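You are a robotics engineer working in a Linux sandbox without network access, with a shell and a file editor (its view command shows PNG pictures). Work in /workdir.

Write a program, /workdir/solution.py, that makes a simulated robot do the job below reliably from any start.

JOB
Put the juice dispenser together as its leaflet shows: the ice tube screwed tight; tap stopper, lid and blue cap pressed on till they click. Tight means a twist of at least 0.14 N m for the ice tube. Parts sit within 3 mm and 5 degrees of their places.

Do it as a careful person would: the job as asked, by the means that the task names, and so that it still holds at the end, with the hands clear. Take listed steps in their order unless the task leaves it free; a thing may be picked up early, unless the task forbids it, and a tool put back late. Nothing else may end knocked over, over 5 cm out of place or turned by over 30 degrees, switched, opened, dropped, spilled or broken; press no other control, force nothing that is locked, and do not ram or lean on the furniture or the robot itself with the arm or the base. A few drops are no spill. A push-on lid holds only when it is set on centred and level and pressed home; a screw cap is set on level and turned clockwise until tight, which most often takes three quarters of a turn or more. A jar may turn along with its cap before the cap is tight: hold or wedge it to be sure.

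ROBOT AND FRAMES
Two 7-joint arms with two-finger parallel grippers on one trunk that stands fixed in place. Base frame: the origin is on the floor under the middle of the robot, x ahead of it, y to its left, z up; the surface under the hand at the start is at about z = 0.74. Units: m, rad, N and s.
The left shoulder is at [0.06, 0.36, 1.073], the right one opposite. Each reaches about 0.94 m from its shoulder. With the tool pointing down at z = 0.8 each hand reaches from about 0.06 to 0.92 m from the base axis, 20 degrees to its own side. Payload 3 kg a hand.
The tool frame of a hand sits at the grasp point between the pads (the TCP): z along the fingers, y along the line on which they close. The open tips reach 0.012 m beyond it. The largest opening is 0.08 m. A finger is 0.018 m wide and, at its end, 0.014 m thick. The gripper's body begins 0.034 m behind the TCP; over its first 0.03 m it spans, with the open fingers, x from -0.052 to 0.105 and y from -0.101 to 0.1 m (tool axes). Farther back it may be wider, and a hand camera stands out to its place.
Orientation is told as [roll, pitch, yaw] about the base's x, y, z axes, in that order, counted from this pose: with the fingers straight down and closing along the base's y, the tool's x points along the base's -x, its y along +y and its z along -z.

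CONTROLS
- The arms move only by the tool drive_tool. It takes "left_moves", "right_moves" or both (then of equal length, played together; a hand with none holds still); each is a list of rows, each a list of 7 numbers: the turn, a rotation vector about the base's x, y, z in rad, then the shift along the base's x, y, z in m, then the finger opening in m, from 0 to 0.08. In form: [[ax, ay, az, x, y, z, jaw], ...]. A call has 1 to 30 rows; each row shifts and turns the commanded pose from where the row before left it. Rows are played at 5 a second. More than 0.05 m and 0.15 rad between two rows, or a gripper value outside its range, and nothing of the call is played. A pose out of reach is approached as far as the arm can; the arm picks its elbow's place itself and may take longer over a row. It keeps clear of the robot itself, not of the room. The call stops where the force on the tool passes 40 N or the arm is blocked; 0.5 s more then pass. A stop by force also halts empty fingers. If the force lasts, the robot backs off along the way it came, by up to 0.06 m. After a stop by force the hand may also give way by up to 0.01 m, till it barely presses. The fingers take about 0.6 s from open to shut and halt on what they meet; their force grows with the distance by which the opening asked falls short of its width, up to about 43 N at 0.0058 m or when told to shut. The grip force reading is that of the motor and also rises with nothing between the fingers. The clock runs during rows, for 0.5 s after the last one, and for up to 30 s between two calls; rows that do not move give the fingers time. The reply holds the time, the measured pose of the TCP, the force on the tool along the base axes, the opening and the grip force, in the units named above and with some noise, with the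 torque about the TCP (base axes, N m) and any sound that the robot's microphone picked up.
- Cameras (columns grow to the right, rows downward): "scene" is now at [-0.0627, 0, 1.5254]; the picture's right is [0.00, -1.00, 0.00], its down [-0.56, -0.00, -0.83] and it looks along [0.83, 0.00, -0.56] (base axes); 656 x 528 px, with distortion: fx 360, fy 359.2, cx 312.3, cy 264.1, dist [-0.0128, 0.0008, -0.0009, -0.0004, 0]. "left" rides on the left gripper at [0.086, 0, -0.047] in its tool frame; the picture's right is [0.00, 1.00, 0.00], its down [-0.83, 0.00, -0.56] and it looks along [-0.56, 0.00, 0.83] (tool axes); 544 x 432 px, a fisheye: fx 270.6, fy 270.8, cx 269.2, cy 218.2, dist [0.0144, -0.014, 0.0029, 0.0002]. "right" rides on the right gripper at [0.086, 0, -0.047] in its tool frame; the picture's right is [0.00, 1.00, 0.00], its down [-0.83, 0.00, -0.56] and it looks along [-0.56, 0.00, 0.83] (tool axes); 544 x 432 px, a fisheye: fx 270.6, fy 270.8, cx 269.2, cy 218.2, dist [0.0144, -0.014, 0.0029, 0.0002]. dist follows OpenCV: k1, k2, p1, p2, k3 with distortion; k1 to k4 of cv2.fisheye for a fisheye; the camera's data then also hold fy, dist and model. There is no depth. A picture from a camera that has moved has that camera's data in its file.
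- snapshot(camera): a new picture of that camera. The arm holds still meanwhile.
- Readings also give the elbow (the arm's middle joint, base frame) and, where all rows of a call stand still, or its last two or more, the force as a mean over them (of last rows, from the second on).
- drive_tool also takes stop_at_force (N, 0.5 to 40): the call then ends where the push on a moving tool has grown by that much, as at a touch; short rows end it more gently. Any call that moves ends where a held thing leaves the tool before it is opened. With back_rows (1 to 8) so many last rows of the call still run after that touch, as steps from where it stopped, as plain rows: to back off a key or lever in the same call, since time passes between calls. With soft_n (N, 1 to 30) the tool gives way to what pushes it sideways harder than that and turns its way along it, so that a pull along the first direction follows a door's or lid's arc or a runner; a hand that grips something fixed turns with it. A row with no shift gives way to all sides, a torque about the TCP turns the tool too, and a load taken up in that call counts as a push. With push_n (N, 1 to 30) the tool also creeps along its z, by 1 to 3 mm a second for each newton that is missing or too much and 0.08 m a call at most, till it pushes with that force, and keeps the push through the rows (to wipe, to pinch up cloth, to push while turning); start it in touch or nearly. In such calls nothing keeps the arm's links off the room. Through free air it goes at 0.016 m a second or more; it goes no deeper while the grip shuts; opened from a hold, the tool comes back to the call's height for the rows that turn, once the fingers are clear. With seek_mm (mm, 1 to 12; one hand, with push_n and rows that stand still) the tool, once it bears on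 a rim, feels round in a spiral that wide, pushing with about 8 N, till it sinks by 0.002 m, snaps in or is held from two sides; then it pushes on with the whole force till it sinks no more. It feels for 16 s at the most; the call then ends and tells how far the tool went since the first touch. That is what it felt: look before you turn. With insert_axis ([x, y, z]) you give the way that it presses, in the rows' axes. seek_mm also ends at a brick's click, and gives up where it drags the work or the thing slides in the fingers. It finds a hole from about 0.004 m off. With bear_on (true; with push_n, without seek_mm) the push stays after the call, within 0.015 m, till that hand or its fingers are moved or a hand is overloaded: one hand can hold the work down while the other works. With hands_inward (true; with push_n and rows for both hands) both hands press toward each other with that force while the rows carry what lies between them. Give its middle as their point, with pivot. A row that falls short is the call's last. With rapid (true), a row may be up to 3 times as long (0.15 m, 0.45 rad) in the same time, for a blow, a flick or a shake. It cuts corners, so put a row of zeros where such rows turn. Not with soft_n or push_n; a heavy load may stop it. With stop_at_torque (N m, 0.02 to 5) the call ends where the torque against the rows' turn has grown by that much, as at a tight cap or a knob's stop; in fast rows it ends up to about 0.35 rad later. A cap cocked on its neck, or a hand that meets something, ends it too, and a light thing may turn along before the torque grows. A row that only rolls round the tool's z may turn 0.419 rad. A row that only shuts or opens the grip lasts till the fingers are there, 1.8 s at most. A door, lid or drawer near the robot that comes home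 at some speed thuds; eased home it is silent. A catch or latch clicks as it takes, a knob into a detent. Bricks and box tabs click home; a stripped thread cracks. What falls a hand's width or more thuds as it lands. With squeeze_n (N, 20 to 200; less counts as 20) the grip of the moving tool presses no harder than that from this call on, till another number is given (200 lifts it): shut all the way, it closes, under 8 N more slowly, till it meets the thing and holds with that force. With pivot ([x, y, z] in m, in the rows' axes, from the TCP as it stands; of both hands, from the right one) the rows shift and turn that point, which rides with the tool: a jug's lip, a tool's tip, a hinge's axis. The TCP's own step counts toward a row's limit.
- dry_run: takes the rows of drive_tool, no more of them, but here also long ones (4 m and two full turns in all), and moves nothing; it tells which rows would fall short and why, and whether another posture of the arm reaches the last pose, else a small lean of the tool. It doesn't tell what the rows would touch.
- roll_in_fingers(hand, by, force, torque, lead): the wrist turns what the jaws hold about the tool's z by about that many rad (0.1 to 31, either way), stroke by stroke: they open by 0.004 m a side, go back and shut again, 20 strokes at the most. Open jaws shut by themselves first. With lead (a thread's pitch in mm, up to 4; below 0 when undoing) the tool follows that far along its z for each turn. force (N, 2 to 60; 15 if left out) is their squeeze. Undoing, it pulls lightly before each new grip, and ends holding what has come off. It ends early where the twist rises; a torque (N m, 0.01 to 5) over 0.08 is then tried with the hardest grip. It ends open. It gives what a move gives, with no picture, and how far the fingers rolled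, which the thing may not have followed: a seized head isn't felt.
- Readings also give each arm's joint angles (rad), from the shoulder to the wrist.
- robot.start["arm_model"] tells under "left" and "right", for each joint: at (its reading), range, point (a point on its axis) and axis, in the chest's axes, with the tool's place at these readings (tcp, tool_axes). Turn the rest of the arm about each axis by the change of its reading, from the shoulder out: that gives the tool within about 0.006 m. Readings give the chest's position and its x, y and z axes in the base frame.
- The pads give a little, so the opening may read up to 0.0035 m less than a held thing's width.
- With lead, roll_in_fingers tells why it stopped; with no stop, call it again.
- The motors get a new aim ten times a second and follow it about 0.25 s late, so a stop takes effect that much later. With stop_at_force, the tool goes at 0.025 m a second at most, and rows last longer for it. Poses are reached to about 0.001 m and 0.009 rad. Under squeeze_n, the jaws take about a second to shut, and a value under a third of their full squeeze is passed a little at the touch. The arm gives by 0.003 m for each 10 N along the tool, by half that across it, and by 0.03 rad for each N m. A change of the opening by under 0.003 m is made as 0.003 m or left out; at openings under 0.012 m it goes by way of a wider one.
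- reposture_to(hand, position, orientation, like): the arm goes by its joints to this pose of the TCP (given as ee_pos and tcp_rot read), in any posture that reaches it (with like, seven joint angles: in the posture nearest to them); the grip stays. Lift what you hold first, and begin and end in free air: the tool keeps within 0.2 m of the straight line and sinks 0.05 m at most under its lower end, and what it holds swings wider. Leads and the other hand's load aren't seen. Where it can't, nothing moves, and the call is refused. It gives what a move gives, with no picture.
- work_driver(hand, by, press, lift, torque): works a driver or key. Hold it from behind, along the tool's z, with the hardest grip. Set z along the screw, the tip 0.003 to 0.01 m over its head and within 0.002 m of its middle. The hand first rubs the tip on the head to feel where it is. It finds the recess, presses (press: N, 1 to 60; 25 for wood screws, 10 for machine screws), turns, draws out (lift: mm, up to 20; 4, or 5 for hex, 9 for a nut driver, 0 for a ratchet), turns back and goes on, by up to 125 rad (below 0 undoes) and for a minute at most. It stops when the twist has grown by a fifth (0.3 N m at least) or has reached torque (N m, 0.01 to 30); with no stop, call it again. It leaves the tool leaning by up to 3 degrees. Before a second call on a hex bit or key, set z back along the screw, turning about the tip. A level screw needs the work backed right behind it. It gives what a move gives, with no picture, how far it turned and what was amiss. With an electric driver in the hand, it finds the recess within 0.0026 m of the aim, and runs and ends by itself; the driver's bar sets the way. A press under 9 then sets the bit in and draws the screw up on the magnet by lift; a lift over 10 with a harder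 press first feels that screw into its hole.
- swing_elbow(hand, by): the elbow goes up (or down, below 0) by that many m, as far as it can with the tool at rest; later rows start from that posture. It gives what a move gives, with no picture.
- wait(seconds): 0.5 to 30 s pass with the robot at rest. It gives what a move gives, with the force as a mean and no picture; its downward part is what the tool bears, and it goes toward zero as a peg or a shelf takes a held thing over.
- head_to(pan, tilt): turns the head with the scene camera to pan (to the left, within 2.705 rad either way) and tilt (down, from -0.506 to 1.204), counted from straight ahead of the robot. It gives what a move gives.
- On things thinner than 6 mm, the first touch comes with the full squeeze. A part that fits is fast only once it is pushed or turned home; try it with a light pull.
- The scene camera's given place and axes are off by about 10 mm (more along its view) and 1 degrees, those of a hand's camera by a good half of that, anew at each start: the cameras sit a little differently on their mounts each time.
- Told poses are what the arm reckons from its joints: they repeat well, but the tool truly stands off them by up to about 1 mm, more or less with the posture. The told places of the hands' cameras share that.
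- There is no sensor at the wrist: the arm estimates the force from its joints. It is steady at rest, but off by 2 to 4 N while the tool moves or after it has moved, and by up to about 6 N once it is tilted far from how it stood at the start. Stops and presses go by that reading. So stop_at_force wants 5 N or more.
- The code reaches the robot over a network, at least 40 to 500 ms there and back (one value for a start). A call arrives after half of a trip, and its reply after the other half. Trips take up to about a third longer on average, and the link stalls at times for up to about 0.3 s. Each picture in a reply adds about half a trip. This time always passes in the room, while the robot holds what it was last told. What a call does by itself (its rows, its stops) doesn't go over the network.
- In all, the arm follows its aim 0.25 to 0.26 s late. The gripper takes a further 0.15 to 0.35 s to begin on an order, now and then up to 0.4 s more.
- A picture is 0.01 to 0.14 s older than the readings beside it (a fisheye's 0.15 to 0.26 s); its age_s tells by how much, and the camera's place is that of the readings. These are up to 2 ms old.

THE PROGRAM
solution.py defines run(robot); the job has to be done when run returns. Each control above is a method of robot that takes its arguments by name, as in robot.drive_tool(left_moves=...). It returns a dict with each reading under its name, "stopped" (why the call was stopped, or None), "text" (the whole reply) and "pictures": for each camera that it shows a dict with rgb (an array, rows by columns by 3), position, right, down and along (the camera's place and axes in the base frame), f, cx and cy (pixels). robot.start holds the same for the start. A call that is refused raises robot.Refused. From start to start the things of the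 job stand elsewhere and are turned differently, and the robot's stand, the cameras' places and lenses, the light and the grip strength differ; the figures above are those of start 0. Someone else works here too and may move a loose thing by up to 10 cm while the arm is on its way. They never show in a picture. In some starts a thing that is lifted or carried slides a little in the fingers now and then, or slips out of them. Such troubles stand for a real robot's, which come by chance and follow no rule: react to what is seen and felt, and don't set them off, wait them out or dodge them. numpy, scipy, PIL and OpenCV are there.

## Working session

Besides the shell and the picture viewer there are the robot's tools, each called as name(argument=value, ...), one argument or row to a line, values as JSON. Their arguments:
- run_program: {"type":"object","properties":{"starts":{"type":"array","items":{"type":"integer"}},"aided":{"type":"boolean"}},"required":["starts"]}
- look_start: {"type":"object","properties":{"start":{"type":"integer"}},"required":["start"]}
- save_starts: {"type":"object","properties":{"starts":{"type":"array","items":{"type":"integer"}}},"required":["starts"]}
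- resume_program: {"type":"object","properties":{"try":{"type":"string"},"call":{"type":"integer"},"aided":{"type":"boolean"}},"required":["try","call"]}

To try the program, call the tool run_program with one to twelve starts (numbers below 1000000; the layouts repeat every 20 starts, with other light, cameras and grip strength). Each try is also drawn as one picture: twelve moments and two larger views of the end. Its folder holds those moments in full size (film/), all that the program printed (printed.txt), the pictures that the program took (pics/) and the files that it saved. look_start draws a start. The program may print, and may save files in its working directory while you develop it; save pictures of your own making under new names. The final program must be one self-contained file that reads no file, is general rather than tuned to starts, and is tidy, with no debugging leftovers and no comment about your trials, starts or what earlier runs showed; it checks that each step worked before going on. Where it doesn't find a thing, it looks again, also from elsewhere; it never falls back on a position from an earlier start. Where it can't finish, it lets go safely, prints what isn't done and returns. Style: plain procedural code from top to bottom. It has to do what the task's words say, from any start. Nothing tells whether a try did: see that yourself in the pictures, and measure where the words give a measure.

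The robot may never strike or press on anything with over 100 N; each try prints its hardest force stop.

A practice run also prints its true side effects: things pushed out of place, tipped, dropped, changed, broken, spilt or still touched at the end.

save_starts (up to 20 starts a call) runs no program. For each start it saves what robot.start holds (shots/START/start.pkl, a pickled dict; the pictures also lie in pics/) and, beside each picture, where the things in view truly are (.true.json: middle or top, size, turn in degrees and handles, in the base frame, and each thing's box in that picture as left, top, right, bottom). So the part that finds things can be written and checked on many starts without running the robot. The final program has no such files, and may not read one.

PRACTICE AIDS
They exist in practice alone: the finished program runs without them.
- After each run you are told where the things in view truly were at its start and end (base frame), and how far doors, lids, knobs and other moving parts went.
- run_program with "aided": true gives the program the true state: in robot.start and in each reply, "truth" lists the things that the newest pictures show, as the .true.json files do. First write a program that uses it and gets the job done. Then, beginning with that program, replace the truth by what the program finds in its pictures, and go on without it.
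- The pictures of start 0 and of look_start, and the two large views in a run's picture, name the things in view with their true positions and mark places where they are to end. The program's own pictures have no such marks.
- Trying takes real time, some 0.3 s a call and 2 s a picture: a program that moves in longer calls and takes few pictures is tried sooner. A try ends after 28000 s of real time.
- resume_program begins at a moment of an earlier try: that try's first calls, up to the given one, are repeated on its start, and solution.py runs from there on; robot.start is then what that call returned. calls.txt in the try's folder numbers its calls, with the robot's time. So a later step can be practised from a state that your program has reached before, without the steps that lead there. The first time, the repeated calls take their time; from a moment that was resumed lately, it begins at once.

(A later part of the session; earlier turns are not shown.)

```bash
cd /workdir && cat src/30_motion.py src/40_find.py
```

```text
# ---------------------------------------------------------------- moving

def shoulder(hand):
    return np.array([0.06, 0.36 * SIDE[hand], 1.073])


def overreach(hand, position, axes):
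    """By how much the wrist would lie beyond its comfortable reach (negative within it)."""
    wrist = position - 0.207 * axes[:, 2] - shoulder(hand)
    return np.hypot(np.linalg.norm(wrist[:2]) - 0.088, wrist[2]) - 0.70


def within_reach(hand, position, axes):
    inward = unit((shoulder(hand) - position) * [1, 1, 0])
    while overreach(hand, position, axes) > 0 and (shoulder(hand) - position) @ inward > 0.3:
        position = position + 5 * MM * inward
    return position


def easy_heading(hand, position):
    """The heading at which the wrist is in the middle of its range."""
    return bearing(position - shoulder(hand)) - SIDE[hand] * 45 * DEG


def heading_of(hand, position, axes):
    """How far the tool is turned about the vertical, apart from its lean."""
    turn = axes @ FINGERS_DOWN
    return wrapped(np.arctan2(turn[1, 0] - turn[0, 1], turn[0, 0] + turn[1, 1]), easy_heading(hand, position))


def arm_balls(hand, position, axes, opening):
    """Centres and radii (mm) of balls that together fill a hand and, about, its forearm with the broad wrist."""
    half = opening / MM / 2
    balls = [(0, side * (half + out), z, radius) for side in (1, -1)
             for out, z, radius in ((6, 4, 9), (9, -12, 11), (20, -28, 12))]
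    balls += [(x, y, -62, 28) for x in (-24, 20) for y in (-72, -36, 0, 36, 72)]
    balls += [(0, y, -92, 32) for y in (-84, -45, 45, 84)]
    balls += [(83, -15, -51, 10), (83, 15, -51, 10), (80, 0, -70, 25), (0, 0, -120, 58), (0, 0, -200, 78)]
    wrist = position - 0.207 * axes[:, 2]
    wrist = wrist + 0.088 * unit((shoulder(hand) - wrist) * [1, 1, 0])
    along = unit(shoulder(hand) + 0.28 * UP - wrist)
    forearm = [wrist + back * along + side * unit(np.cross(along, UP))
               for back, side in ((0, -0.06), (0, 0.06), (0.08, -0.05), (0.08, 0.05), (0.18, 0))]
    return (np.vstack([position + np.array(balls)[:, :3] * MM @ axes.T, forearm]),
            np.append(np.array(balls)[:, 3], [55] * len(forearm)))


def room_of(name):
    """Cylinders (x, bottom z, top z, radius) that hold a thing."""
    return ([(x, bottom, top, max(low, high)) for x, bottom, low, top, high in cones_of(name)]
            + [(x, 0, top, radius) for x, top, radius in SHAPES[name].get("bulk", [])])


def rims_of(name, pose=(np.zeros(3), np.eye(3))):
    """Points all round the outside of a thing."""
    rims = [(x, 0, z) + radius * toward(np.arange(12) * np.pi / 6) for x, bottom, top, radius in room_of(name)
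            for z in np.linspace(bottom, top, 2 + int((top - bottom) / 40))]
    return pose[0] + np.vstack(rims) * MM @ pose[1].T


def gap_to_things(centres, radii, apart_from):
    """The least gap between some balls and the known things.

    The room behind the trays, where the leaflet leans, and the wall's side of the table count as taken.
    """
    gaps = [100.0]
    for name, pose in known.items():
        if name not in apart_from:
            x, y, z = ((centres - pose[0]) @ pose[1] / MM).T
            if SHAPES[name] is TRAY:
                to_rim = abs(np.maximum(abs(x) - 142, abs(y) - 122)) - 3
                gaps += list(np.hypot(to_rim.clip(0), (z - 14).clip(0)) - radii)
                gaps += list(0.85 * (175 - x + 0.6 * z) - radii)
            if name == "tank tray":
                gaps += list((pose[0][1] + TO_WALL - centres[:, 1]) / MM - radii)
            for middle, bottom, top, radius in room_of(name):
                beyond = np.maximum(z - top, bottom - z).clip(0)
                gaps += list(np.hypot((np.hypot(x - middle, y) - radius).clip(0), beyond) - radii)
    return min(gaps) * MM


def clearance(hand, position, axes, opening, apart_from=()):
    """The least gap between the known things and the hand with what it holds; none where it has failed before."""
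    if any(are_close((position, axes), pose, 8, 25) for pose in in_vain):
        return -5 * MM
    centres, radii = arm_balls(hand, position, axes, opening)
    if hand in held and held[hand]["name"] not in apart_from:
        name = held[hand]["name"]
        rims = rims_of(name, combined((position, axes), held[hand]["pose"]))
        centres, radii, apart_from = np.vstack([centres, rims]), np.append(radii, [1] * len(rims)), (*apart_from, name)
    return gap_to_things(centres, radii, apart_from)


def floor_under(hand, points):
    """The height of the table, or of a tray's floor, under some points."""
    on_trays = [(abs((points - known[tray][0]) @ known[tray][1])[..., :2] < (0.145, 0.125)).all(-1)
                for tray in OWN_TRAY.values()]
    return table[hand] + 4 * MM * np.any(on_trays, axis=0)


def over_floor(hand, position, axes, opening):
    """How high the lowest corner of the fingertips or of the gripper's body is over the floor under it."""
    half = opening / MM / 2
    corners = [(x, side * y, z) for side in (1, -1) for x, y, z in (
        (-9, half + 12, 12), (9, half + 12, 12), (-52, 100, -34), (52, 100, -34), (105, 25, -34), (105, 25, -90))]
    corners = position + np.array(corners) * MM @ axes.T
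    return (corners[:, 2] - floor_under(hand, corners)).min()


def awkwardness(hand, name, pose, opening):
    """How ill a pose of the tool at a part suits the arm and the room around; over 10 it is hardly possible."""
    reach, floor = overreach(hand, *pose) / MM, over_floor(hand, *pose, opening) / MM
    room = clearance(hand, *pose, opening, (name, name + "'s peg")) / MM
    swing = heading_of(hand, *pose) - easy_heading(hand, pose[0])
    return (3 * max(reach, 0) + max(-370 - reach, 0) / 30 + max(8 - room, 0) / 2 + 3 * max(2 - room, 0)
            + 5 * max(-floor, 0) + swing ** 2 / 2 + 3 * np.arccos(-pose[1][2, 2].clip(-1, 1)) ** 2)


def noted(reply):
    """Takes in a reply, and gives the reason of a stop, if any."""
    readings.update(reply)
    heard.extend(line for line in reply["text"].split("\n") if line.startswith("heard"))
    for hand, grip in held.items():
        known[grip["name"]] = combined(tool(hand), grip["pose"])
    return reply["stopped"]


def drive(robot, hand, steps, **options):
    """Plays steps (turn and shift) with the opening kept; gives the reason of a stop, if any."""
    parked.discard(hand)
    for first in range(0, len(steps), 30):
        rows = [[*map(float, step), float(jaw[hand])] for step in steps[first:first + 30]]
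        stopped = noted(robot.drive_tool(**{hand + "_moves": rows}, **options))
        if stopped:
            return stopped
    return None


def set_jaw(robot, hand, opening, **options):
    jaw[hand] = opening
    drive(robot, hand, [np.zeros(6)], **options)


def path_between(hand, start, end, pace):
    """Poses along a straight line, turning the way round that the wrist can."""
    swing = heading_of(hand, *end) - heading_of(hand, *start)
    lean = turn_between(start[1], turned(-swing * UP) @ end[1])
    count = int(max(np.linalg.norm(end[0] - start[0]) / pace, (abs(swing) + np.linalg.norm(lean)) / 0.13)) + 1
    return [(start[0] + share * (end[0] - start[0]), turned(share * swing * UP) @ turned(share * lean) @ start[1])
            for share in np.linspace(0, 1, count + 1)]


def steps_along(path):
    return [[*turn_between(a[1], b[1]), *(b[0] - a[0])] for a, b in zip(path, path[1:])]


def can_follow(robot, hand, poses):
    """Whether the arm, as it stands, reaches all these poses one after the other."""
    rows = []
    for start, end in zip([tool(hand), *poses], poses):
        path = path_between(hand, start, end, 0.03)
        rows += steps_along([path[0], path[len(path) // 2], path[-1]])
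    try:
        text = robot.dry_run(**{hand + "_moves": [[*map(float, row), 0.05] for row in rows]})["text"]
    except robot.Refused as refusal:
        text = str(refusal)
    trace("dry", None, None, text=text[:200])
    return "every row is in reach" in text


def is_at(hand, position, axes, tolerance):
    """Whether the tool is within tolerance (mm and degrees alike) of a pose."""
    return are_close(tool(hand), (position, axes), tolerance, tolerance)


def move(robot, hand, position, axes):
    """Goes in a straight line, gently where that leads close to a thing, and makes up once for what is left."""
    for tolerance in (2, 5):
        path = path_between(hand, tool(hand), (position, axes), 0.03 if hand in held else 0.045)
        gaps = [clearance(hand, *pose, jaw[hand]) for pose in path]
        care = dict(stop_at_force=15) if min(gaps) < min(4 * MM, gaps[0] - MM) else {}
        stopped = drive(robot, hand, steps_along(path), **care)
        if stopped:
            raise RuntimeError(f"the {hand} hand was stopped: {stopped}")
        if is_at(hand, position, axes, tolerance):
            return
    raise RuntimeError(f"the {hand} hand fell short of its aim")


def feel(robot, hand, position, axes, pace, force):
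    """Goes slowly in a straight line and tells whether it was stopped by a touch."""
    touched = drive(robot, hand, steps_along(path_between(hand, tool(hand), (position, axes), pace)),
                    stop_at_force=force)
    if not touched and not is_at(hand, position, axes, 5):
        raise RuntimeError(f"the {hand} hand fell short of its aim")
    return bool(touched)


def raised(hand, pose, height):
    """The pose taken up to at least a height, and inward as far as the arm needs for that."""
    position, axes = pose
    if position[2] > height - 3 * MM:
        return pose
    return within_reach(hand, np.array([*position[:2], height]), axes), axes


def rise(robot, hand, by):
    move(robot, hand, *raised(hand, tool(hand), tool(hand)[0][2] + by))


def route(hand, start, goal, lowest=0.0):
    """The corners of a way that rises till it is clear, goes across and comes down."""
    for height in np.arange(max(lowest, min(start[0][2], goal[0][2], 1.2)), 1.25, 0.015):
        corners = [raised(hand, pose, height) for pose in (start, goal)]
        if all(clearance(hand, *pose, jaw[hand]) > 12 * MM for pose in path_between(hand, *corners, 0.02)):
            break
    return [*corners, goal]


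def travel(robot, hand, position, axes, lowest=0.0):
    for corner in route(hand, tool(hand), (position, axes), lowest):
        if not is_at(hand, *corner, 2):
            move(robot, hand, *corner)


def is_twisted(hand):
    """Whether the arm has wound itself up about its shoulder or its forearm."""
    return any(np.abs(readings[hand + "_joint angles"])[[0, 2, 4]] > (1.9, 1.9, 1.4))


def succeeds(robot, step, *arguments):
    """Does a step, and tells whether it worked."""
    try:
        step(robot, *arguments)
    except (RuntimeError, robot.Refused) as trouble:
        print("Trouble:", trouble)
        return False
    return True


def swing_arm(robot, hand, position, orientation, posture):
    """Takes the tool to a pose by the arm's joints, which end as near to a posture as they can."""
    parked.discard(hand)
    stopped = noted(robot.reposture_to(hand=hand, position=[*map(float, position)],
                                       orientation=[*map(float, orientation)], like=posture))
    if stopped:
        raise RuntimeError(f"the {hand} hand was stopped: {stopped}")


def park(robot, hand):
    """Takes a hand up and out of the way, and unwinds its arm to the posture that it had at the start."""
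    if hand in parked:
        return
    tray = known.get(OWN_TRAY[hand])
    outward = max(tray[0][1] * SIDE[hand] + 0.08, 0.38) if tray else 0.42
    position = np.array([0.4, outward * SIDE[hand], 1.1])
    unwound = position, np.zeros(3), robot.start[hand + "_joint angles"]
    is_high = tool(hand)[0][2] > 1.15 and is_twisted(hand)
    if is_high or not succeeds(robot, travel, hand, position, pointing(0), 0 if tray else 1.06):
        succeeds(robot, move, hand, *raised(hand, tool(hand), 1.12))
        swing_arm(robot, hand, *unwound)
    else:
        succeeds(robot, swing_arm, hand, *unwound)
    parked.add(hand)


def view_from(robot, hand, target, heading, tilt, distance, lowest):
    """Takes a picture of a target from about that distance, with the hand turned (degrees) as given."""
    axes = pointing(heading * DEG, tilt * DEG)
    position = target - axes @ (CAMERA_AT + distance * CAMERA_ALONG)
    leftmost = known["tank tray"][0][1] + TO_WALL - 0.15
    position = within_reach(hand, np.array([position[0], min(position[1], leftmost), max(position[2], lowest)]), axes)
    while clearance(hand, position, axes, jaw[hand]) < 20 * MM and position[2] < 1.24:
        position = within_reach(hand, position + 10 * MM * UP, axes)
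    park(robot, OTHER[hand])
    travel(robot, hand, position, axes, lowest)
    return look(robot, hand)

# ---------------------------------------------------------------- finding things

def rest_height(camera, name):
    return table[camera] + SHAPES[name]["rest"] * MM


def seat_of(name):
    """The pose that a part has in its place."""
    x, z = PARTS[name]["seat"]
    return combined(known[PARTS[name]["on"]], (np.array([x, 0, z]) * MM, np.eye(3)))


def is_there(views, name, pose):
    """Whether the pictures show the thing in that pose, in outline and colour. Only the grid's top has holes."""
    share, length = support(views, name, pose)
    contrast = 1
    if name in ("grid", "stopper", "lid", "cap"):
        axis = pose[1][:, 2]
        under_mark = pose[0] + SHAPES[name]["mark"][0] * MM * (axis * (0.9 + 0.1 * axis[2]) - UP)
        contrast = max(likeness(view, name, under_mark, 1)[1].max() for view in views)
    trace("is_there", name, pose, share=share, length=length, contrast=contrast)
    return share > 0.5 and (contrast > 0.2) != (name == "grid" and lean_of(pose) > 90 * DEG)


def found(views, name, around, half):
    """Searches pictures for an upright thing within half (mm) of a place; gives the best score and pose."""
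    results = []
    for score, position in candidates(views, name, around, half, 3):
        if not results or score > 0.7 * results[0][0]:
            pose = best_facing(views, name, (position, np.eye(3)))
            pose = fitted(views, name, pose, (5, 5, 1, 0, 0, 6 * (name in FACING)))
            results.append((score, support(views, name, pose)[0], pose))
    score, share, pose = max(results, key=lambda result: result[0] * result[1])
    trace("found", name, pose, score=score, share=share)
    return score * share, pose


def rough_place(view, name, around):
    """Where a round thing seems to be to a camera that is not yet calibrated."""
    spots = [spot for lift in (-12, 0, 12) for spot in candidates([view], name, around + lift * MM * UP, 130, 1)]
    position = max(spots, key=lambda spot: spot[0])[1]
    ray = unit(position + SHAPES[name]["mark"][0] * MM * UP - eye_of(view)[0])
    frame = position, Rotation.align_vectors([ray], [UP])[0].as_matrix()
    return fitted([view], name, (position, np.eye(3)), (5, 5, 30, 0, 0, 0), frame)[0]


def calibrate(views, anchor, around, names):
    """Works out how a hand's camera sits on its mount, from pictures of the same things taken from all sides."""
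    hand = views[0]["camera"]
    mount[hand] = np.zeros(6)
    around = np.array([*around[:2], rest_height(hand, anchor)])
    places = [rough_place(view, anchor, around) for view in views]

    def misfit(guess):
        errors = [(place + view["axes"] @ guess[3:] - guess[:3]) / (2 * MM) for view, place in zip(views, places)]
        return np.concatenate([*errors, guess[3:] / (20 * MM), [(guess[2] - around[2]) / MM]])

    rough = least_squares(misfit, [*np.median(places, 0), 0, 0, 0], loss="soft_l1", x_scale=MM)
    mount[hand][:3] = rough.x[3:]
    poses = {}
    for name in names:
        score, pose = found(views, name, np.array([*rough.x[:2], rest_height(hand, name)]), 10 if poses == {} else 260)
        if score > 0.3:
            known[name] = poses[name] = pose
    slacks = {name: np.array([5 * MM, 5 * MM, 0.2 * MM, 0, 0, 5 * DEG * (name in FACING)]) for name in poses}
    for _ in range(2):
        poses = refined(views, poses, slacks, poses, np.repeat([10 * MM, DEG], 3))
        known.update(poses)
    if names[0] not in poses or any(support([view], names[0], poses[names[0]])[0] < 0.65 for view in views):
        return False
    table[hand] += np.mean([pose[0][2] - rest_height(hand, name) for name, pose in poses.items()])
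    trace("mount " + hand, None, None, shift=mount[hand][:3] / MM, turn=mount[hand][3:] / DEG, rough=rough.fun[:-4].std() * 2, table=table[hand] / MM)
    return True


def middle_of_trays():
    return (known["tank tray"][0] + known["parts tray"][0]) / 2


def survey_trays(robot):
    """Finds both trays with the head's camera, with the arms out of its sight."""
    for hand in SIDE:
        park(robot, hand)
    for pan, tilt in ((0, 0.6), (0.3, 0.75), (-0.3, 0.75), (0.5, 0.6), (0, 0.9)):
        noted(robot.head_to(pan=pan, tilt=tilt))
        trays = find_trays(look(robot, "scene"))
        if len(trays) == 2:
            known["tank tray"], known["parts tray"] = trays
            return
    raise RuntimeError("the two trays are nowhere to be seen")


def survey_left(robot, swing):
    """Calibrates the left camera on the stand, and finds the tank and the tube."""
    middle, tray = middle_of_trays(), known["tank tray"][0]
    views = [view_from(robot, "left", middle + 0.09 * UP, heading + swing, tilt, distance, 0.96)
             for heading, tilt, distance in ((0, 20, 0.22), (45, 0, 0.25), (-45, -20, 0.25), (-100, 0, 0.22))]
    if not calibrate(views, "column", middle, ["stand"]):
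        raise RuntimeError("the left camera's pictures of the stand do not agree")
    views = [view_from(robot, "left", tray + 0.11 * UP, heading + swing, tilt, 0.25, 0.98)
             for heading, tilt in ((-30, 0), (20, -15))]
    known["tank tray"] = fitted(views, "tank tray", known["tank tray"], (35, 35, 0, 0, 0, 5))
    for name in ("tank", "tube"):
        known[name] = found(views, name, np.array([*tray[:2], rest_height("left", name)]), 220)[1]
    for name in ("tank", "tube"):
        if not is_there(views, name, known[name]):
            search(robot, name)


def survey_right(robot, swing):
    """Calibrates the right camera on the small parts, and finds these."""
    tray, names = known["parts tray"][0], ["lid", "cup", "grid", "stopper", "cap"]
    views = [view_from(robot, "right", tray + 0.02 * UP, heading + swing, *rest) for heading, *rest
             in ((-45, 0, 0.25, 0.9), (0, 25, 0.22, 0.85), (45, -20, 0.25, 0.9), (100, 0, 0.2, 0.9))]
    if not calibrate(views, "lid", tray, names):
        raise RuntimeError("the right camera's pictures of the lid do not agree")
    known["parts tray"] = fitted(views, "parts tray", known["parts tray"], (35, 35, 0, 0, 0, 5))
    for name in names:
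        if name not in known or not is_there(views, name, known[name]):
            search(robot, name)
    known["grid's peg"], known["stopper's peg"] = known["grid"], known["stopper"]


def note_place(name, pose):
    """Keeps a thing's new place at the height that it had; all that is built together with it has moved along."""
    built, old = ["stand", *placed], known[name]
    pose = np.array([*pose[0][:2], old[0][2]]), pose[1]
    for other in built if name in built else [name]:
        known[other] = combined(pose, relative(old, known[other]))


def refitted(view, name, near, far, frame):
    """A thing's pose within the near slack of what is known, or within the far one where that fits clearly better."""
    kept, moved = (fitted([view], name, known[name], slack, frame) for slack in (near, far))
    return moved if support([view], name, moved)[0] > support([view], name, kept)[0] + 0.1 else kept


def seen_again(view, name):
    """Measures a thing anew where it was, or else around there; tells whether it is in the picture."""
    turn, level = name in FACING, (known[name][0], np.eye(3))
    pose = refitted(view, name, (0.7, 0.7, 0.5, 0, 0, 0.5 * turn), (6, 6, 1, 0, 0, 4 * turn), level)
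    if not is_there([view], name, pose):
        if lean_of(pose) > 5 * DEG:
            return False
        pose = found([view], name, known[name][0], 130)[1]
        if not is_there([view], name, pose) or support([view], name, pose)[0] < 0.62:
            return False
    note_place(name, pose)
    return True


def poses_through(name, point):
    """Poses of a part in all attitudes, with its axis through a point."""
    attitudes = [turned(heading * DEG * UP) @ turned([0, lean * DEG, 0]) for lean in range(0, 181, 30)
                 for heading in range(0, 360, 30 if lean % 180 else 6 if name in FACING else 360)]
    return [(point - share * SHAPES[name]["mark"][0] * MM * axes[:, 2], axes)
            for axes in attitudes for share in (1, 0.8, 0.4, 0)]


def middle_of(name, pose):
    return pose[0] + pose[1] @ [0, 0, rims_of(name)[:, 2].max() / 2]


def is_taken(point, name):
    """Whether a point lies inside a known thing other than the named one."""
    return any(hidden_by(other, known[other], point[None], point + MM * UP)[0] for other in known if other != name)


def is_near_seat(name, pose):
    return lean_of(pose) < 40 * DEG and np.linalg.norm(pose[0] - seat_of(name)[0]) < 50 * MM


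def can_rest(name, pose, floor):
    """Whether a pose is neither sunk into the floor or into another thing, nor high in the air."""
    is_free = is_near_seat(name, pose) or not is_taken(middle_of(name, pose), name)
    return is_free and -8 * MM < rims_of(name, pose)[:, 2].min() - floor < 45 * MM


def evidence(views, name, pose, tolerance=1.0):
    """By how much the edges that are seen on a thing's outline outweigh those that are missing."""
    share, length = support(views, name, pose, tolerance)
    return (share - 0.4) * np.sqrt(length)


def likely_marks(views, name, spot, half):
    """Up to six separate points, at various heights over a spot, where a loose part's marking circle may be."""
    mark = SHAPES[name]["mark"][0]
    spots = [each for level in sorted({10 - mark, 22 - mark, 2, 14, 28, 40})
             for each in candidates(views, name, spot + level * MM * UP, half, 5)]
    points = []
    for _, position in sorted(spots, key=lambda each: -each[0]):
        point = position + mark * MM * UP
        is_free = is_near_seat(name, (position, np.eye(3))) or not is_taken(point - 4 * MM * UP, name)
        if is_free and all(np.linalg.norm(point - other) > 11 * MM for other in points):
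            points.append(point)
    return points[:6]


def resting_pose(views, name, spot, half):
    """The likeliest pose of a loose part within half (mm) of a spot on its floor, however it lies, or None."""
    turn, distance = 6 * (name in FACING), np.linalg.norm(spot - eye_of(views[0])[0])

    def likeliest(poses, count):
        return sorted(poses, key=lambda pose: -evidence(views, name, pose, 4 * MM / (distance * PIXEL)))[:count]

    def settled(pose):
        pose = fitted(views, name, pose, (10, 10, 10, 20, 20, turn), (middle_of(name, pose), pose[1]))
        return fitted(views, name, pose, (3, 3, 3, 6, 6, turn))

    def doubt(pose):
        return -evidence(views, name, pose) * (1.1 if abs(pose[1][2, 2]) > 0.9999 else 1)

    starts = [seat_of(name), known.get(name, seat_of(name))]
    if name in TALL:
        starts += likeliest(lying_poses(views, name, spot, half), 10)
    for point in likely_marks(views, name, spot, half):
        poses = [pose for pose in poses_through(name, point) if can_rest(name, pose, spot[2])]
        for low, high, count in ((0, 15, 1), (15, 165, 4), (165, 181, 1)):
            starts += likeliest([pose for pose in poses if low <= lean_of(pose) / DEG < high], count)
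    poses = [fitted(views, name, start, (7, 7, 8, 0, 0, turn)) for start in starts] + [*map(settled, starts)]
    poses += [settled(best_facing(views, name, pose)) for pose in sorted(poses, key=doubt)[:8]]
    for pose in sorted(poses, key=doubt):
        if can_rest(name, pose, spot[2]) and support(views, name, pose)[0] > 0.6 and is_there(views, name, pose):
            return pose
    return None


def looked_over(robot, hand, target, swing, distance, lowest):
    """Two pictures of a target from above, taken from two sides."""
    return [view_from(robot, hand, target, (heading + swing) * SIDE[hand], tilt, distance, lowest)
            for heading, tilt in ((10, -15), (-60, -5))]


def search_built(robot, hand, name):
    """Looks for the stand, or a part that is built onto it, around where it was."""
    for swing in (0, 45, -45):
        views = looked_over(robot, hand, middle_of(name, known[name]), swing, 0.26, 1.05 if "tank" in placed else 0.98)
        pose = found(views, name, known[name][0], 200)[1]
        if is_there(views, name, pose) and support(views, name, pose)[0] > 0.6:
            return note_place(name, pose)
    raise RuntimeError(f"the {name} is nowhere to be seen")


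def search(robot, name):
    """Looks for a loose part where it was, at its seat and over the rest of the table, and then at it from close."""
    hand, seat = PARTS[name]["hand"], seat_of(name)[0]
    tray, under_seat = known[OWN_TRAY[hand]][0], seat[2] + (PARTS[name]["lead_in"] - 42) * MM
    last = known.pop(name)[0] if name in known else tray
    for place, swing in ((last, 0), (seat, 0), (last, 45), (middle_of_trays(), 0), (tray, 0), (tray, -45)):
        floor = max(under_seat, table[hand]) if place is seat else table[hand]
        target = np.array([*place[:2], floor + SHAPES[name]["mark"][0] * MM / 2])
        views = looked_over(robot, hand, target, swing, 0.26, 1.05 if "tank" in placed else 0.98)
        if pose := resting_pose(views, name, np.array([*place[:2], floor]), 80 if floor > table[hand] else 220):
            known[name], target = pose, middle_of(name, pose)
            views = looked_over(robot, hand, target, swing, 0.24 if name in TALL else 0.16, 0)
            if pose := resting_pose(views, name, np.array([*target[:2], floor]), 60 if name in TALL else 20):
                trace("resting", name, pose, share=support(views, name, pose)[0], lean=lean_of(pose) / DEG)
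                return known.update({name: pose})
            del known[name]
    raise RuntimeError(f"the {name} is nowhere to be seen")


def measure_grip(view):
    """Measures how the part lies in the fingers, where it may have slid."""
    hand = view["camera"]
    name = held[hand]["name"]
    pose = refitted(view, name, (0.5, 1, 0.5, 0.3, 1, 0.3), (8, 1, 10, 1, 10, 1), view["tool"])
    if name in FACING:
        known[name] = pose
        pose = fitted([view], name, pose, (0.3, 0.3, 0.3, 0, 0, 7))
    trace("grip", name, pose, share=support([view], name, pose)[0], shift=(relative(view["tool"], pose)[0] - held[hand]["pose"][0]) / MM, turn=turn_between(held[hand]["pose"][1], relative(view["tool"], pose)[1]) / DEG)
    known[name], held[hand]["pose"] = pose, relative(view["tool"], pose)
```

```bash
cd /workdir && cat src/50_job.py
```

```text
# ---------------------------------------------------------------- the steps of the job

def swing_stand(robot, middle, goal, turn):
    """Lifts the gripped stand a little, shifts its middle to the goal, turns it there and sets it down."""
    hand = "left"
    start, stand = tool(hand), known["stand"]
    lifted = [(start[0] + share * 12 * MM * UP, start[1]) for share in (0, 0.33, 0.67, 1, 1)]
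    shifted = [(lifted[-1][0] + share * (goal - middle), start[1]) for share in np.linspace(0, 1, 9)]
    swung = [nudged(shifted[-1], np.array([0, 0, 0, 0, 0, angle]), (goal, np.eye(3)))
             for angle in np.linspace(0, turn, 2 + int(abs(turn) / 0.09))]
    if not drive(robot, hand, steps_along(lifted + shifted + swung)):
        feel(robot, hand, swung[-1][0] - 12 * MM * UP, swung[-1][1], 3 * MM, 10)
    position, axes = combined(tool(hand), relative(start, stand))
    note_place("stand", (position, turned(bearing(axes[:, 0]) * UP)))


def turn_stand(robot):
    """Sets the stand between the trays with its tap side toward the robot, where both hands can work at it."""
    hand, wanted = "left", -160 * DEG
    for _ in range(6):
        position, axes = known["stand"]
        facing, middle, gap = bearing(axes[:, 0]), position + 35 * MM * axes[:, 0], middle_of_trays()
        goal = np.array([np.clip(middle[0], gap[0] - 0.055, max(0.62, gap[0] - 0.055)), gap[1], middle[2]])
        turn = wrapped(wanted - facing)
        if abs(turn + 5 * DEG) < 20 * DEG and np.linalg.norm(goal - middle) < 0.05:
            return
        easy = easy_heading(hand, middle)
        heading = min(facing + np.pi * np.arange(-3, 4), key=lambda angle: abs(angle + turn / 2 - easy))
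        fork = np.array([67, 0, 130]) * MM, pointing(heading - facing)
        planned = combined(known["stand"], fork)
        park(robot, "right")
        jaw[hand] = 0.05
        travel(robot, hand, planned[0] + 0.09 * UP, planned[1])
        if not seen_again(look(robot, hand), "stand"):
            search_built(robot, hand, "stand")
        grasp = combined(known["stand"], fork)
        if not is_at(hand, grasp[0] + 0.09 * UP, grasp[1], 6):
            continue
        move(robot, hand, grasp[0] + 0.03 * UP, grasp[1])
        if not feel(robot, hand, *grasp, 5 * MM, 8):
            set_jaw(robot, hand, 0, squeeze_n=200)
        if abs(readings[hand + "_opening"] - 29 * MM) < 3 * MM:
            swing_stand(robot, middle, goal, turn)
        set_jaw(robot, hand, 0.05)
        rise(robot, hand, 0.06)
        if not seen_again(view_from(robot, hand, known["stand"][0] + 0.08 * UP, 0, 0, 0.25, 0.95), "stand"):
            search_built(robot, hand, "stand")
    raise RuntimeError("the stand could not be turned")


def grasp_at(name, pose, heading, tilt, tips):
    """The tool's pose that grips a part; the tank is taken by its wall, the others across their middle."""
    height = (tips + 12 * np.cos(tilt) + 9 * np.sin(tilt)) * MM
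    if name == "tank":
        return combined(pose, (np.array([0, -59.7 * MM, height]), pointing(np.pi) @ turned([3 * DEG, 0, 0])))
    lean = Rotation.align_vectors([pose[1][:, 2]], [UP])[0].as_matrix()
    return pose[0] + height * pose[1][:, 2], lean @ pointing(heading, tilt)


def working_heading(name):
    """The heading of the hand as it sets a part in: from the tap's side, as straight as there is room for."""
    part, seat = PARTS[name], seat_of(name)
    if not part["peek"][0]:
        return bearing(seat[0] - shoulder(part["hand"])) * (part["hand"] == "right")

    def room(heading):
        pose = grasp_at(name, seat, heading, part["tilts"][0] * DEG, part["tips"][0])
        return min(clearance(part["hand"], *pose, part["opening"] * MM, (name, "stand", *placed)), 5 * MM)

    return max(bearing(-seat[1][:, 0]) + np.array([0, -10, 10, -20, 20]) * DEG, key=room)


def top_grip(robot, name, tilts):
    """The tool's pose, in the part's frame, that takes it by its top with one of the tilts; None if there is no room."""
    part, seat = PARTS[name], seat_of(name)
    hand, opening = part["hand"], part["opening"] * MM
    over_seat = seat[0] + (part["lead_in"] + 12) * MM * UP, seat[1]
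    outward, at_seat = bearing(known[name][0] - shoulder(hand)), working_heading(name)

    def stations(choice):
        position, axes = grasp_at(name, known[name], *choice)
        return (position + 0.07 * UP, axes), (position, axes), grasp_at(name, over_seat, at_seat, *choice[1:])

    def room(choice):
        grasp = stations(choice)[1]
        floor = over_floor(hand, *grasp, opening) / MM
        return min(clearance(hand, *grasp, opening, (name, name + "'s peg")) / MM, 8 + 3 * floor)

    def cost(choice):
        heading, tilt, tips = choice
        reach, gap = [overreach(hand, *pose) / MM for pose in stations(choice)], room(choice)
        cramped = max(-370 - min(reach), 0) / 30
        return (3 * max(*reach, 0) + cramped - min(gap, 8) - 3 * min(gap, 2)
                + abs(heading - outward / 2) + 3 * tilt + 10 * max(tilt - 0.9, 0) + tips)

    swings = range(-100, 131, 10)
    if lean_of(known[name]) > 5 * DEG:
        swings, tilts = range(-135, 225, 3), tilts + part.get("if_fallen", [])
    choices = [(outward + swing * DEG, tilt * DEG, tips) for swing in swings for tilt in tilts for tips in part["tips"]]
    choices.sort(key=cost)
    if room(choices[0]) < -2 or stations(choices[0])[1][1][2, 2] > -0.5:
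        return None
    for choice in choices[:8] + choices[:1]:
        above, grasp, setting = stations(choice)
        if can_follow(robot, hand, [*route(hand, tool(hand), above), grasp, *route(hand, grasp, setting)]):
            break
    trace("grasp", None, None, how=np.array(choice) / [DEG, DEG, 1], room=room(choice), reach=overreach(hand, *grasp) / MM)
    return relative(known[name], grasp)


def poses_on_tray(hand, name, grip, opening):
    """The tool's poses that stand a part on the tray, as (awkwardness, pose), the best first.

    The part goes on its own place or, where it is held by its underside, upside down on a flat one that is free.
    """
    position, axes = home[name]
    if grip[1][2, 2] > 0.5:
        position = home["lid" if name in ("lid", "cap") else "cup"][0] + rims_of(name)[:, 2].max() * UP
        axes = FINGERS_DOWN
    turns = range(-40, 41, 10) if name in FACING else range(0, 360, 15)
    poses = [combined((position, turned(turn * DEG * UP) @ axes), grip) for turn in turns]
    return sorted(((awkwardness(hand, name, pose, opening), pose) for pose in poses), key=lambda each: each[0])


def spare_grip(robot, hand, name):
    """The tool's pose, in the part's frame, that best takes a part which has fallen over; None if none does."""
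    radius, height, width, least, most = SPARE_GRIPS[name]
    opening = (width + 16) * MM
    level = bearing(np.cross(known[name][1][:, 2], UP) @ known[name][1])
    choices = []
    for around in level + np.arange(0, 360, 15) * DEG:
        for lean in np.outer(np.arange(least, most + 1, 5), (DEG, -DEG)).flat:
            for heading in (around - np.pi / 2, around + np.pi / 2)[:2 if radius else 1]:
                grip = (radius * toward(around) + height * UP) * MM, pointing(heading, lean)
                position, axes = combined(known[name], grip)
                if axes[2, 2] < -0.6:
                    short = np.clip((MM - over_floor(hand, position, axes, opening)) / -axes[2, 2], 0, 12 * MM)
                    pose = position - short * axes[:, 2], axes
                    askew = 0 if radius else abs(axes[2, 1])
                    cost = awkwardness(hand, name, pose, opening) + 0.3 * short / MM + 8 * askew
                    choices.append((cost, relative(known[name], pose)))
    choices = sorted(choices, key=lambda choice: choice[0])[:60]
    if name in TALL:
        choices.sort(key=lambda choice: choice[0] + poses_on_tray(hand, name, choice[1], opening)[0][0])
    for cost, grip in choices[:10]:
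        position, axes = combined(known[name], grip)
        before = position - 0.07 * axes[:, 2], axes
        trace("spare", hand, None, cost=cost, at=position / MM, z=axes[:, 2] * 10, floor=over_floor(hand, position, axes, opening) / MM, room=clearance(hand, position, axes, opening, (name, name + "'s peg")) / MM) if grip is choices[0][1] or cost < 25 else 0
        way = [*route(hand, tool(hand), before), (position, axes), raised(hand, (position, axes), 1.0)]
        if cost < 25 and can_follow(robot, hand, way):
            return grip
    return None


def drag_free(robot, name):
    """Drags a part that no hand can get round into the open, under the light push of the shut fingertips."""
    hand, rims, loose = PARTS[name]["hand"], rims_of(name, known[name]), set(PARTS) - {*placed, *TALL} | {name}
    top = rims[rims[:, 2] > rims[:, 2].max() - 2 * MM].mean(0) + 12 * MM * UP

    def openness(shift):
        """Loose parts in the way are pushed along; the tray's rim and all else must be kept off."""
        return np.prod([np.clip(gap_to_things(rims + share * shift, 0, apart_from), least, 15 * MM)
                        for share in (0.2, 0.5, 1) for apart_from, least in ((loose, MM / 10), ([name], 3 * MM))])

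    shift = max(0.05 * toward(np.arange(0, 360, 15) * DEG), key=openness)
    poses = [(top, pointing(easy_heading(hand, top) + swing * DEG)) for swing in range(-120, 121, 15)]
    position, axes = min(poses, key=lambda pose: awkwardness(hand, name, pose, 0))
    if awkwardness(hand, name, (position, axes), 0) > 25:
        return
    make_ready(robot, hand)
    jaw[hand] = 0.0
    travel(robot, hand, position + 0.03 * UP, axes)
    if feel(robot, hand, position - 0.025 * UP, axes, 3 * MM, 5):
        drive(robot, hand, [[0, 0, 0, *shift / 12]] * 12, push_n=6)
    rise(robot, hand, 0.06)


def holds(hand):
    return hand in held and abs(readings[hand + "_opening"] / MM - held[hand]["width"]) < 2


def close_on(robot, hand, name, grip, width, tries):
    """Feels its way over the last stretch to a part and grips it; the fingertips may touch down just before."""
    position, axes = combined(known[name], grip)
    if feel(robot, hand, position, axes, 5 * MM, 8):
        if not is_at(hand, position, axes, 3):
            raise RuntimeError(f"the hand touched something on its way to the {name}")
        move(robot, hand, tool(hand)[0] - 1.5 * MM * axes[:, 2], axes)
    pose = relative(tool(hand), known[name])
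    set_jaw(robot, hand, 0, squeeze_n=PARTS[name]["squeeze"])
    trace("shut", None, None, opening=readings[hand + "_opening"] / MM)
    if abs(readings[hand + "_opening"] / MM - width) > min(2.5, width / 2):
        raise RuntimeError(f"the fingers did not close on the {name}")
    held[hand] = dict(name=name, pose=pose, width=readings[hand + "_opening"] / MM, tries=tries)


def make_ready(robot, hand):
    park(robot, OTHER[hand])
    if is_twisted(hand):
        park(robot, hand)


def choose_grip(robot, name):
    """The hand, grip, width and opening that take a part as it lies, and how many tries at its seat that is good for.

    A grip with no tries only serves to stand the part on the tray or to turn it over.
    """
    part = PARTS[name]
    make_ready(robot, part["hand"])
    for tilts, tries in ((part["tilts"], 2), ([0, 15], 0))[:1 if name in TALL else 2]:
        if grip := top_grip(robot, name, tilts):
            return part["hand"], grip, part["width"], part["opening"], tries
    for hand in ("left", "right")[:1 if name in TALL else 2]:
        make_ready(robot, hand)
        if grip := spare_grip(robot, hand, name):
            return hand, grip, SPARE_GRIPS[name][2], SPARE_GRIPS[name][2] + 16, 0
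    drag_free(robot, name)
    raise RuntimeError(f"the {name} lay where no hand could get round it")


def pick(robot, name):
    """Goes near a part, measures it from there and, unless it has moved, grips it and lifts it."""
    if "tank" not in placed:
        turn_stand(robot)
    if name not in known:
        search(robot, name)
    hand, grip, width, opening, tries = choose_grip(robot, name)
    way_out, closing = -grip[1][:, 2], grip[1][:, 1]
    if tries:
        way_out = UP if name == "tank" else unit(np.cross(closing, np.cross(known[name][1][2], closing)))

    def before(distance):
        return combined(known[name], (grip[0] + distance * way_out, grip[1]))

    jaw[hand] = opening * MM
    travel(robot, hand, *before(0.07))
    if not seen_again(look(robot, hand), name):
        raise RuntimeError(f"the {name} is not where it was")
    if is_at(hand, *before(0.07), 8):
        in_vain.append(before(0))
        move(robot, hand, *before(0.035))
        close_on(robot, hand, name, grip, width, tries)
        in_vain.pop()
        rise(robot, hand, max(PARTS[name]["lead_in"] + 10, 35) * MM)


def pass_over(robot, name):
    """Turns a part over: the left hand, which holds its underside, gives it to the right one high over the table."""
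    part = PARTS[name]
    park(robot, "right")
    park(robot, "left")
    swing_arm(robot, "left", OFFER_AT, OFFER_TURN, PASSING["left"])
    measure_grip(look(robot, "left"))
    across = bearing(held["left"]["pose"][1][1])
    grip = grasp_at(name, (np.zeros(3), np.eye(3)), across, part["tilts"][-1] * DEG, part["tips"][0])
    position, axes = combined(known[name], (grip[0] + 0.12 * UP, grip[1]))
    set_jaw(robot, "right", part["opening"] * MM)
    swing_arm(robot, "right", position, Rotation.from_matrix(axes @ FINGERS_DOWN).as_euler("xyz"), PASSING["right"])
    move(robot, "right", *combined(known[name], (grip[0] + 0.03 * UP, grip[1])))
    close_on(robot, "right", name, grip, part["width"], 2)
    let_go(robot, "left")
    move(robot, "left", tool("left")[0] - 0.08 * known[name][1][:, 2], tool("left")[1])
    park(robot, "left")
    park(robot, "right")


def set_down(robot, name):
    """Stands the held part on the tray, from where it can be taken anew."""
    hand = next(iter(held))
    make_ready(robot, hand)
    choices = poses_on_tray(hand, name, inverse(held[hand]["pose"]), (held[hand]["width"] + 16) * MM)
    for _, (position, axes) in choices[:8] + choices[:1]:
        if can_follow(robot, hand, [*route(hand, tool(hand), (position + 0.05 * UP, axes)), (position, axes)]):
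            break
    goal = combined((position, axes), held[hand]["pose"])
    in_vain.append((position, axes))
    travel(robot, hand, position + 0.05 * UP, axes)
    measure_grip(look(robot, hand))
    position, axes = combined(goal, inverse(held[hand]["pose"]))
    move(robot, hand, position + 0.03 * UP, axes)
    feel(robot, hand, position - 4 * MM * UP, axes, 3 * MM, 6)
    trace("set down", name, known[name], proud=(known[name][0] - home[name][0]) / MM)
    in_vain.pop()
    let_go(robot, hand)
    known[name] = goal
    move(robot, hand, *raised(hand, (position - 0.05 * axes[:, 2], axes), position[2] + 0.04))
    rise(robot, hand, 0.03)


def tool_over_seat(name, heading, height):
    """The tool's pose that holds the part upright, at height over its place."""
    offset, grip_axes = held[PARTS[name]["hand"]]["pose"]
    position, axes = seat_of(name)
    if name == "tank":
        tool_axes = axes @ grip_axes.T
    else:
        upward = grip_axes[:, 2]
        sideways = unit(np.array([0, 1, 0]) - upward[1] * upward)
        tool_axes = turned(heading * UP) @ np.array([np.cross(sideways, upward), sideways, upward])
    return position + height * UP - tool_axes @ offset, tool_axes


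def measure_seat(view, name):
    """Measures what takes a part, and tells whether it is in sight. The clear tank is centred by the stand."""
    if name != "stopper":
        return seen_again(view, PARTS[name]["on"])
    if not seen_again(view, "stand"):
        return False
    tank = seat_of("tank")[0], known["tank"][1]
    known["tank"] = tank[0], fitted([view], "tank", tank, (0, 0, 1.5, 0, 0, 4))[1]
    return True


def line_up(robot, name):
    """Measures the held part and its place in one picture; tells whether the place is still about where it was."""
    hand, before = PARTS[name]["hand"], seat_of(name)[0]
    view = look(robot, hand)
    if not holds(hand):
        raise RuntimeError(f"the {name} slipped out of the fingers")
    measure_grip(view)
    if not measure_seat(view, name):
        draw_back(robot, hand)
        search_built(robot, hand, "stand" if name == "stopper" else PARTS[name]["on"])
        return False
    return np.linalg.norm(seat_of(name)[0] - before) < 10 * MM


def hold_tank(robot):
    """Rests the left fingers on the back of the tank's rim, so that the push on the tap cannot tip it."""
    hand = "left"
    jaw[hand] = 0.0
    rim = np.array([-60.5, 0, 150]) * MM, pointing(np.pi / 2, 25 * DEG)
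    position, axes = combined(known["tank"], rim)
    travel(robot, hand, position + 0.025 * UP, axes)
    if not feel(robot, hand, position - 6 * MM * UP, axes, 2 * MM, 6) or not is_at(hand, position, axes, 4):
        raise RuntimeError("the left fingers did not come to rest on the tank's rim")


def set_in(robot, name):
    """Carries the held part over its place, lines both up and lowers it till it rests."""
    part = PARTS[name]
    hand, (back, sideways, up) = part["hand"], np.array(part["peek"]) * MM
    for _ in range(3):
        heading = working_heading(name)
        position, axes = tool_over_seat(name, heading, up)
        ahead = heading_of(hand, position, axes)
        position = position - back * toward(ahead) + SIDE[hand] * sideways * toward(ahead + np.pi / 2)
        travel(robot, hand, within_reach(hand, position, axes), axes)
        if line_up(robot, name):
            break
    else:
        raise RuntimeError(f"the {part['on']} does not stay where it was seen")
    if name == "stopper":
        hold_tank(robot)
    hover = (part["lead_in"] + 10) * MM
    position, axes = tool_over_seat(name, heading, hover)
    if back:
        move(robot, hand, position - 0.6 * back * toward(ahead), axes)
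    else:
        move(robot, hand, *raised(hand, (position, axes), tool(hand)[0][2]))
    move(robot, hand, position, axes)
    if not line_up(robot, name):
        raise RuntimeError(f"the {part['on']} has moved")
    move(robot, hand, *tool_over_seat(name, heading, hover - 7 * MM))
    touched = feel(robot, hand, *tool_over_seat(name, heading, -6 * MM), 2 * MM, 6)
    trace("lowered", None, None, touched=touched, proud=(known[name][0] - seat_of(name)[0]) / MM, heard=str(heard))
    if not holds(hand) or not -3.5 < (known[name][0] - seat_of(name)[0])[2] / MM < part["play"] + 3:
        raise RuntimeError(f"the {name} did not go into its place")


def clicked():
    return any("snap" in sound or "click" in sound for sound in heard)


def press_home(robot, name):
    """Presses the part straight down, harder each time, till it clicks."""
    hand = PARTS[name]["hand"]
    if name == "stopper":
        drive(robot, "left", [np.zeros(6)] * 8, push_n=15, insert_axis=[0, 0, -1], bear_on=True)
    for force in (27, 30):
        if not clicked():
            drive(robot, hand, [np.zeros(6)] * 20, push_n=force, insert_axis=[0, 0, -1])
    if not clicked():
        pushing = max(readings[hand + "_wrist_force"][2], 0)
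        drive(robot, hand, [[0, 0, 0, 0, 0, -0.5 * MM]] * 28, stop_at_force=36 - pushing)
    trace("pressed", None, None, proud=(known[name][0] - seat_of(name)[0]) / MM, force=np.array(readings[hand + "_wrist_force"]), heard=str(heard))
    if not clicked():
        raise RuntimeError(f"the {name} did not click")


def screw_tight(robot):
    """Turns the tube down its two turns of thread, till the twist has risen; a tube that jams early is undone."""
    grip, rolled = held.pop("left"), 0.0
    for _ in range(2):
        reply = robot.roll_in_fingers(hand="left", by=20, force=20, torque=TIGHT, lead=2)
        stopped, rolled = noted(reply) or "", rolled + abs(reply["fingers rolled"])
        trace("rolled", None, None, rolled=rolled, stopped=stopped, heard=str(heard))
        if "torque" in stopped and rolled > 8:
            return
        if stopped:
            noted(robot.roll_in_fingers(hand="left", by=-rolled - 2, force=40, lead=-2))
            break
    set_jaw(robot, "left", 0)
    held["left"] = grip
    raise RuntimeError("the tube did not screw down tight")


def draw_back(robot, hand):
    """Takes a hand up and away from its work; one that leans also goes back, from under what is over it."""
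    position, axes = tool(hand)
    back = -0.06 * axes[:, 2] * [1, 1, 0]
    if np.linalg.norm(back) > 0.02:
        move(robot, hand, position + 0.025 * UP, axes)
        move(robot, hand, position + back + 0.03 * UP, axes)
    move(robot, hand, *raised(hand, (position + back, axes), min(position[2] + 0.08, 1.25)))


def let_go(robot, hand):
    held.pop(hand, None)
    set_jaw(robot, hand, min(max(readings[hand + "_opening"] + 16 * MM, 32 * MM), 0.08))


def in_place(robot, name):
    """Looks whether a part sits in its place."""
    view = look(robot, PARTS[name]["hand"])
    known[name] = seat_of(name)
    measure_seat(view, name)
    seat = seat_of(name)
    pose = fitted([view], name, seat, (4, 4, 3, 2, 2, 5 * (name in FACING)))
    trace("seat", None, None, off=(pose[0] - seat[0]) / MM, turn=turn_between(seat[1], pose[1]) / DEG)
    known[name] = seat[0], turned(bearing(pose[1][:, 0]) * UP)
    return is_there([view], name, pose) and np.linalg.norm(pose[0] - seat[0]) < 4 * MM


def fit_part(robot, name):
    """Sets the held part in, fastens it and checks it."""
    hand = PARTS[name]["hand"]
    held[hand]["tries"] -= 1
    set_in(robot, name)
    if name in PRESSED:
        press_home(robot, name)
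    if name == "tube":
        screw_tight(robot)
    let_go(robot, hand)
    if name in (*PRESSED, "tube"):
        known[name] = seat_of(name)
        placed.append(name)
    draw_back(robot, hand)
    if name not in placed:
        if not in_place(robot, name):
            raise RuntimeError(f"the {name} is not seen in its place")
        placed.append(name)


def recover(robot, name):
    """Gets both hands clear after trouble with a part, and finds the part anew unless it is still held."""
    hand = PARTS[name]["hand"]
    noted(robot.wait(seconds=1))
    for each in (hand, OTHER[hand]):
        if each not in parked:
            if not holds(each) and (each in held or jaw[each] == 0):
                let_go(robot, each)
            if not succeeds(robot, draw_back, each):
                park(robot, each)
    make_ready(robot, hand)
    if not held and name not in placed:
        search(robot, name)


def next_step(name):
    hand = PARTS[name]["hand"]
    if hand not in held:
        return pass_over if held else pick
    return fit_part if held[hand]["tries"] else set_down


def see_through(robot, name):
    """Takes a part's steps till it is in its place, and recovers from trouble; at worst it lays the part down."""
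    heard.clear()
    troubles = 0
    for _ in range(24):
        step = next_step(name) if troubles < 8 else set_down if held else None
        if name in placed or not step:
            break
        if not succeeds(robot, step, name):
            troubles += 1 if succeeds(robot, recover, name) else 3
    return name in placed


def assemble(robot):
    survey_trays(robot)
    for survey in (survey_left, survey_right):
        if not any(succeeds(robot, survey, swing) for swing in (0, 15, -15)):
            return
    home.update({name: known[name] for name in PARTS})
    for name in PARTS:
        trace("=====", name, None)
        if not see_through(robot, name):
            return


def run(robot):
    readings.update(robot.start)
    for camera in ("scene", *SIDE):
        mount[camera], table[camera] = np.zeros(6), 0.74
    jaw.update(left=0.08, right=0.08)
    succeeds(robot, assemble)
    for hand in SIDE:
        succeeds(robot, park, hand)
    missing = [name for name in PARTS if name not in placed]
    print("Not done: " + ", ".join(missing) + "." if missing else "The dispenser is put together.")
```

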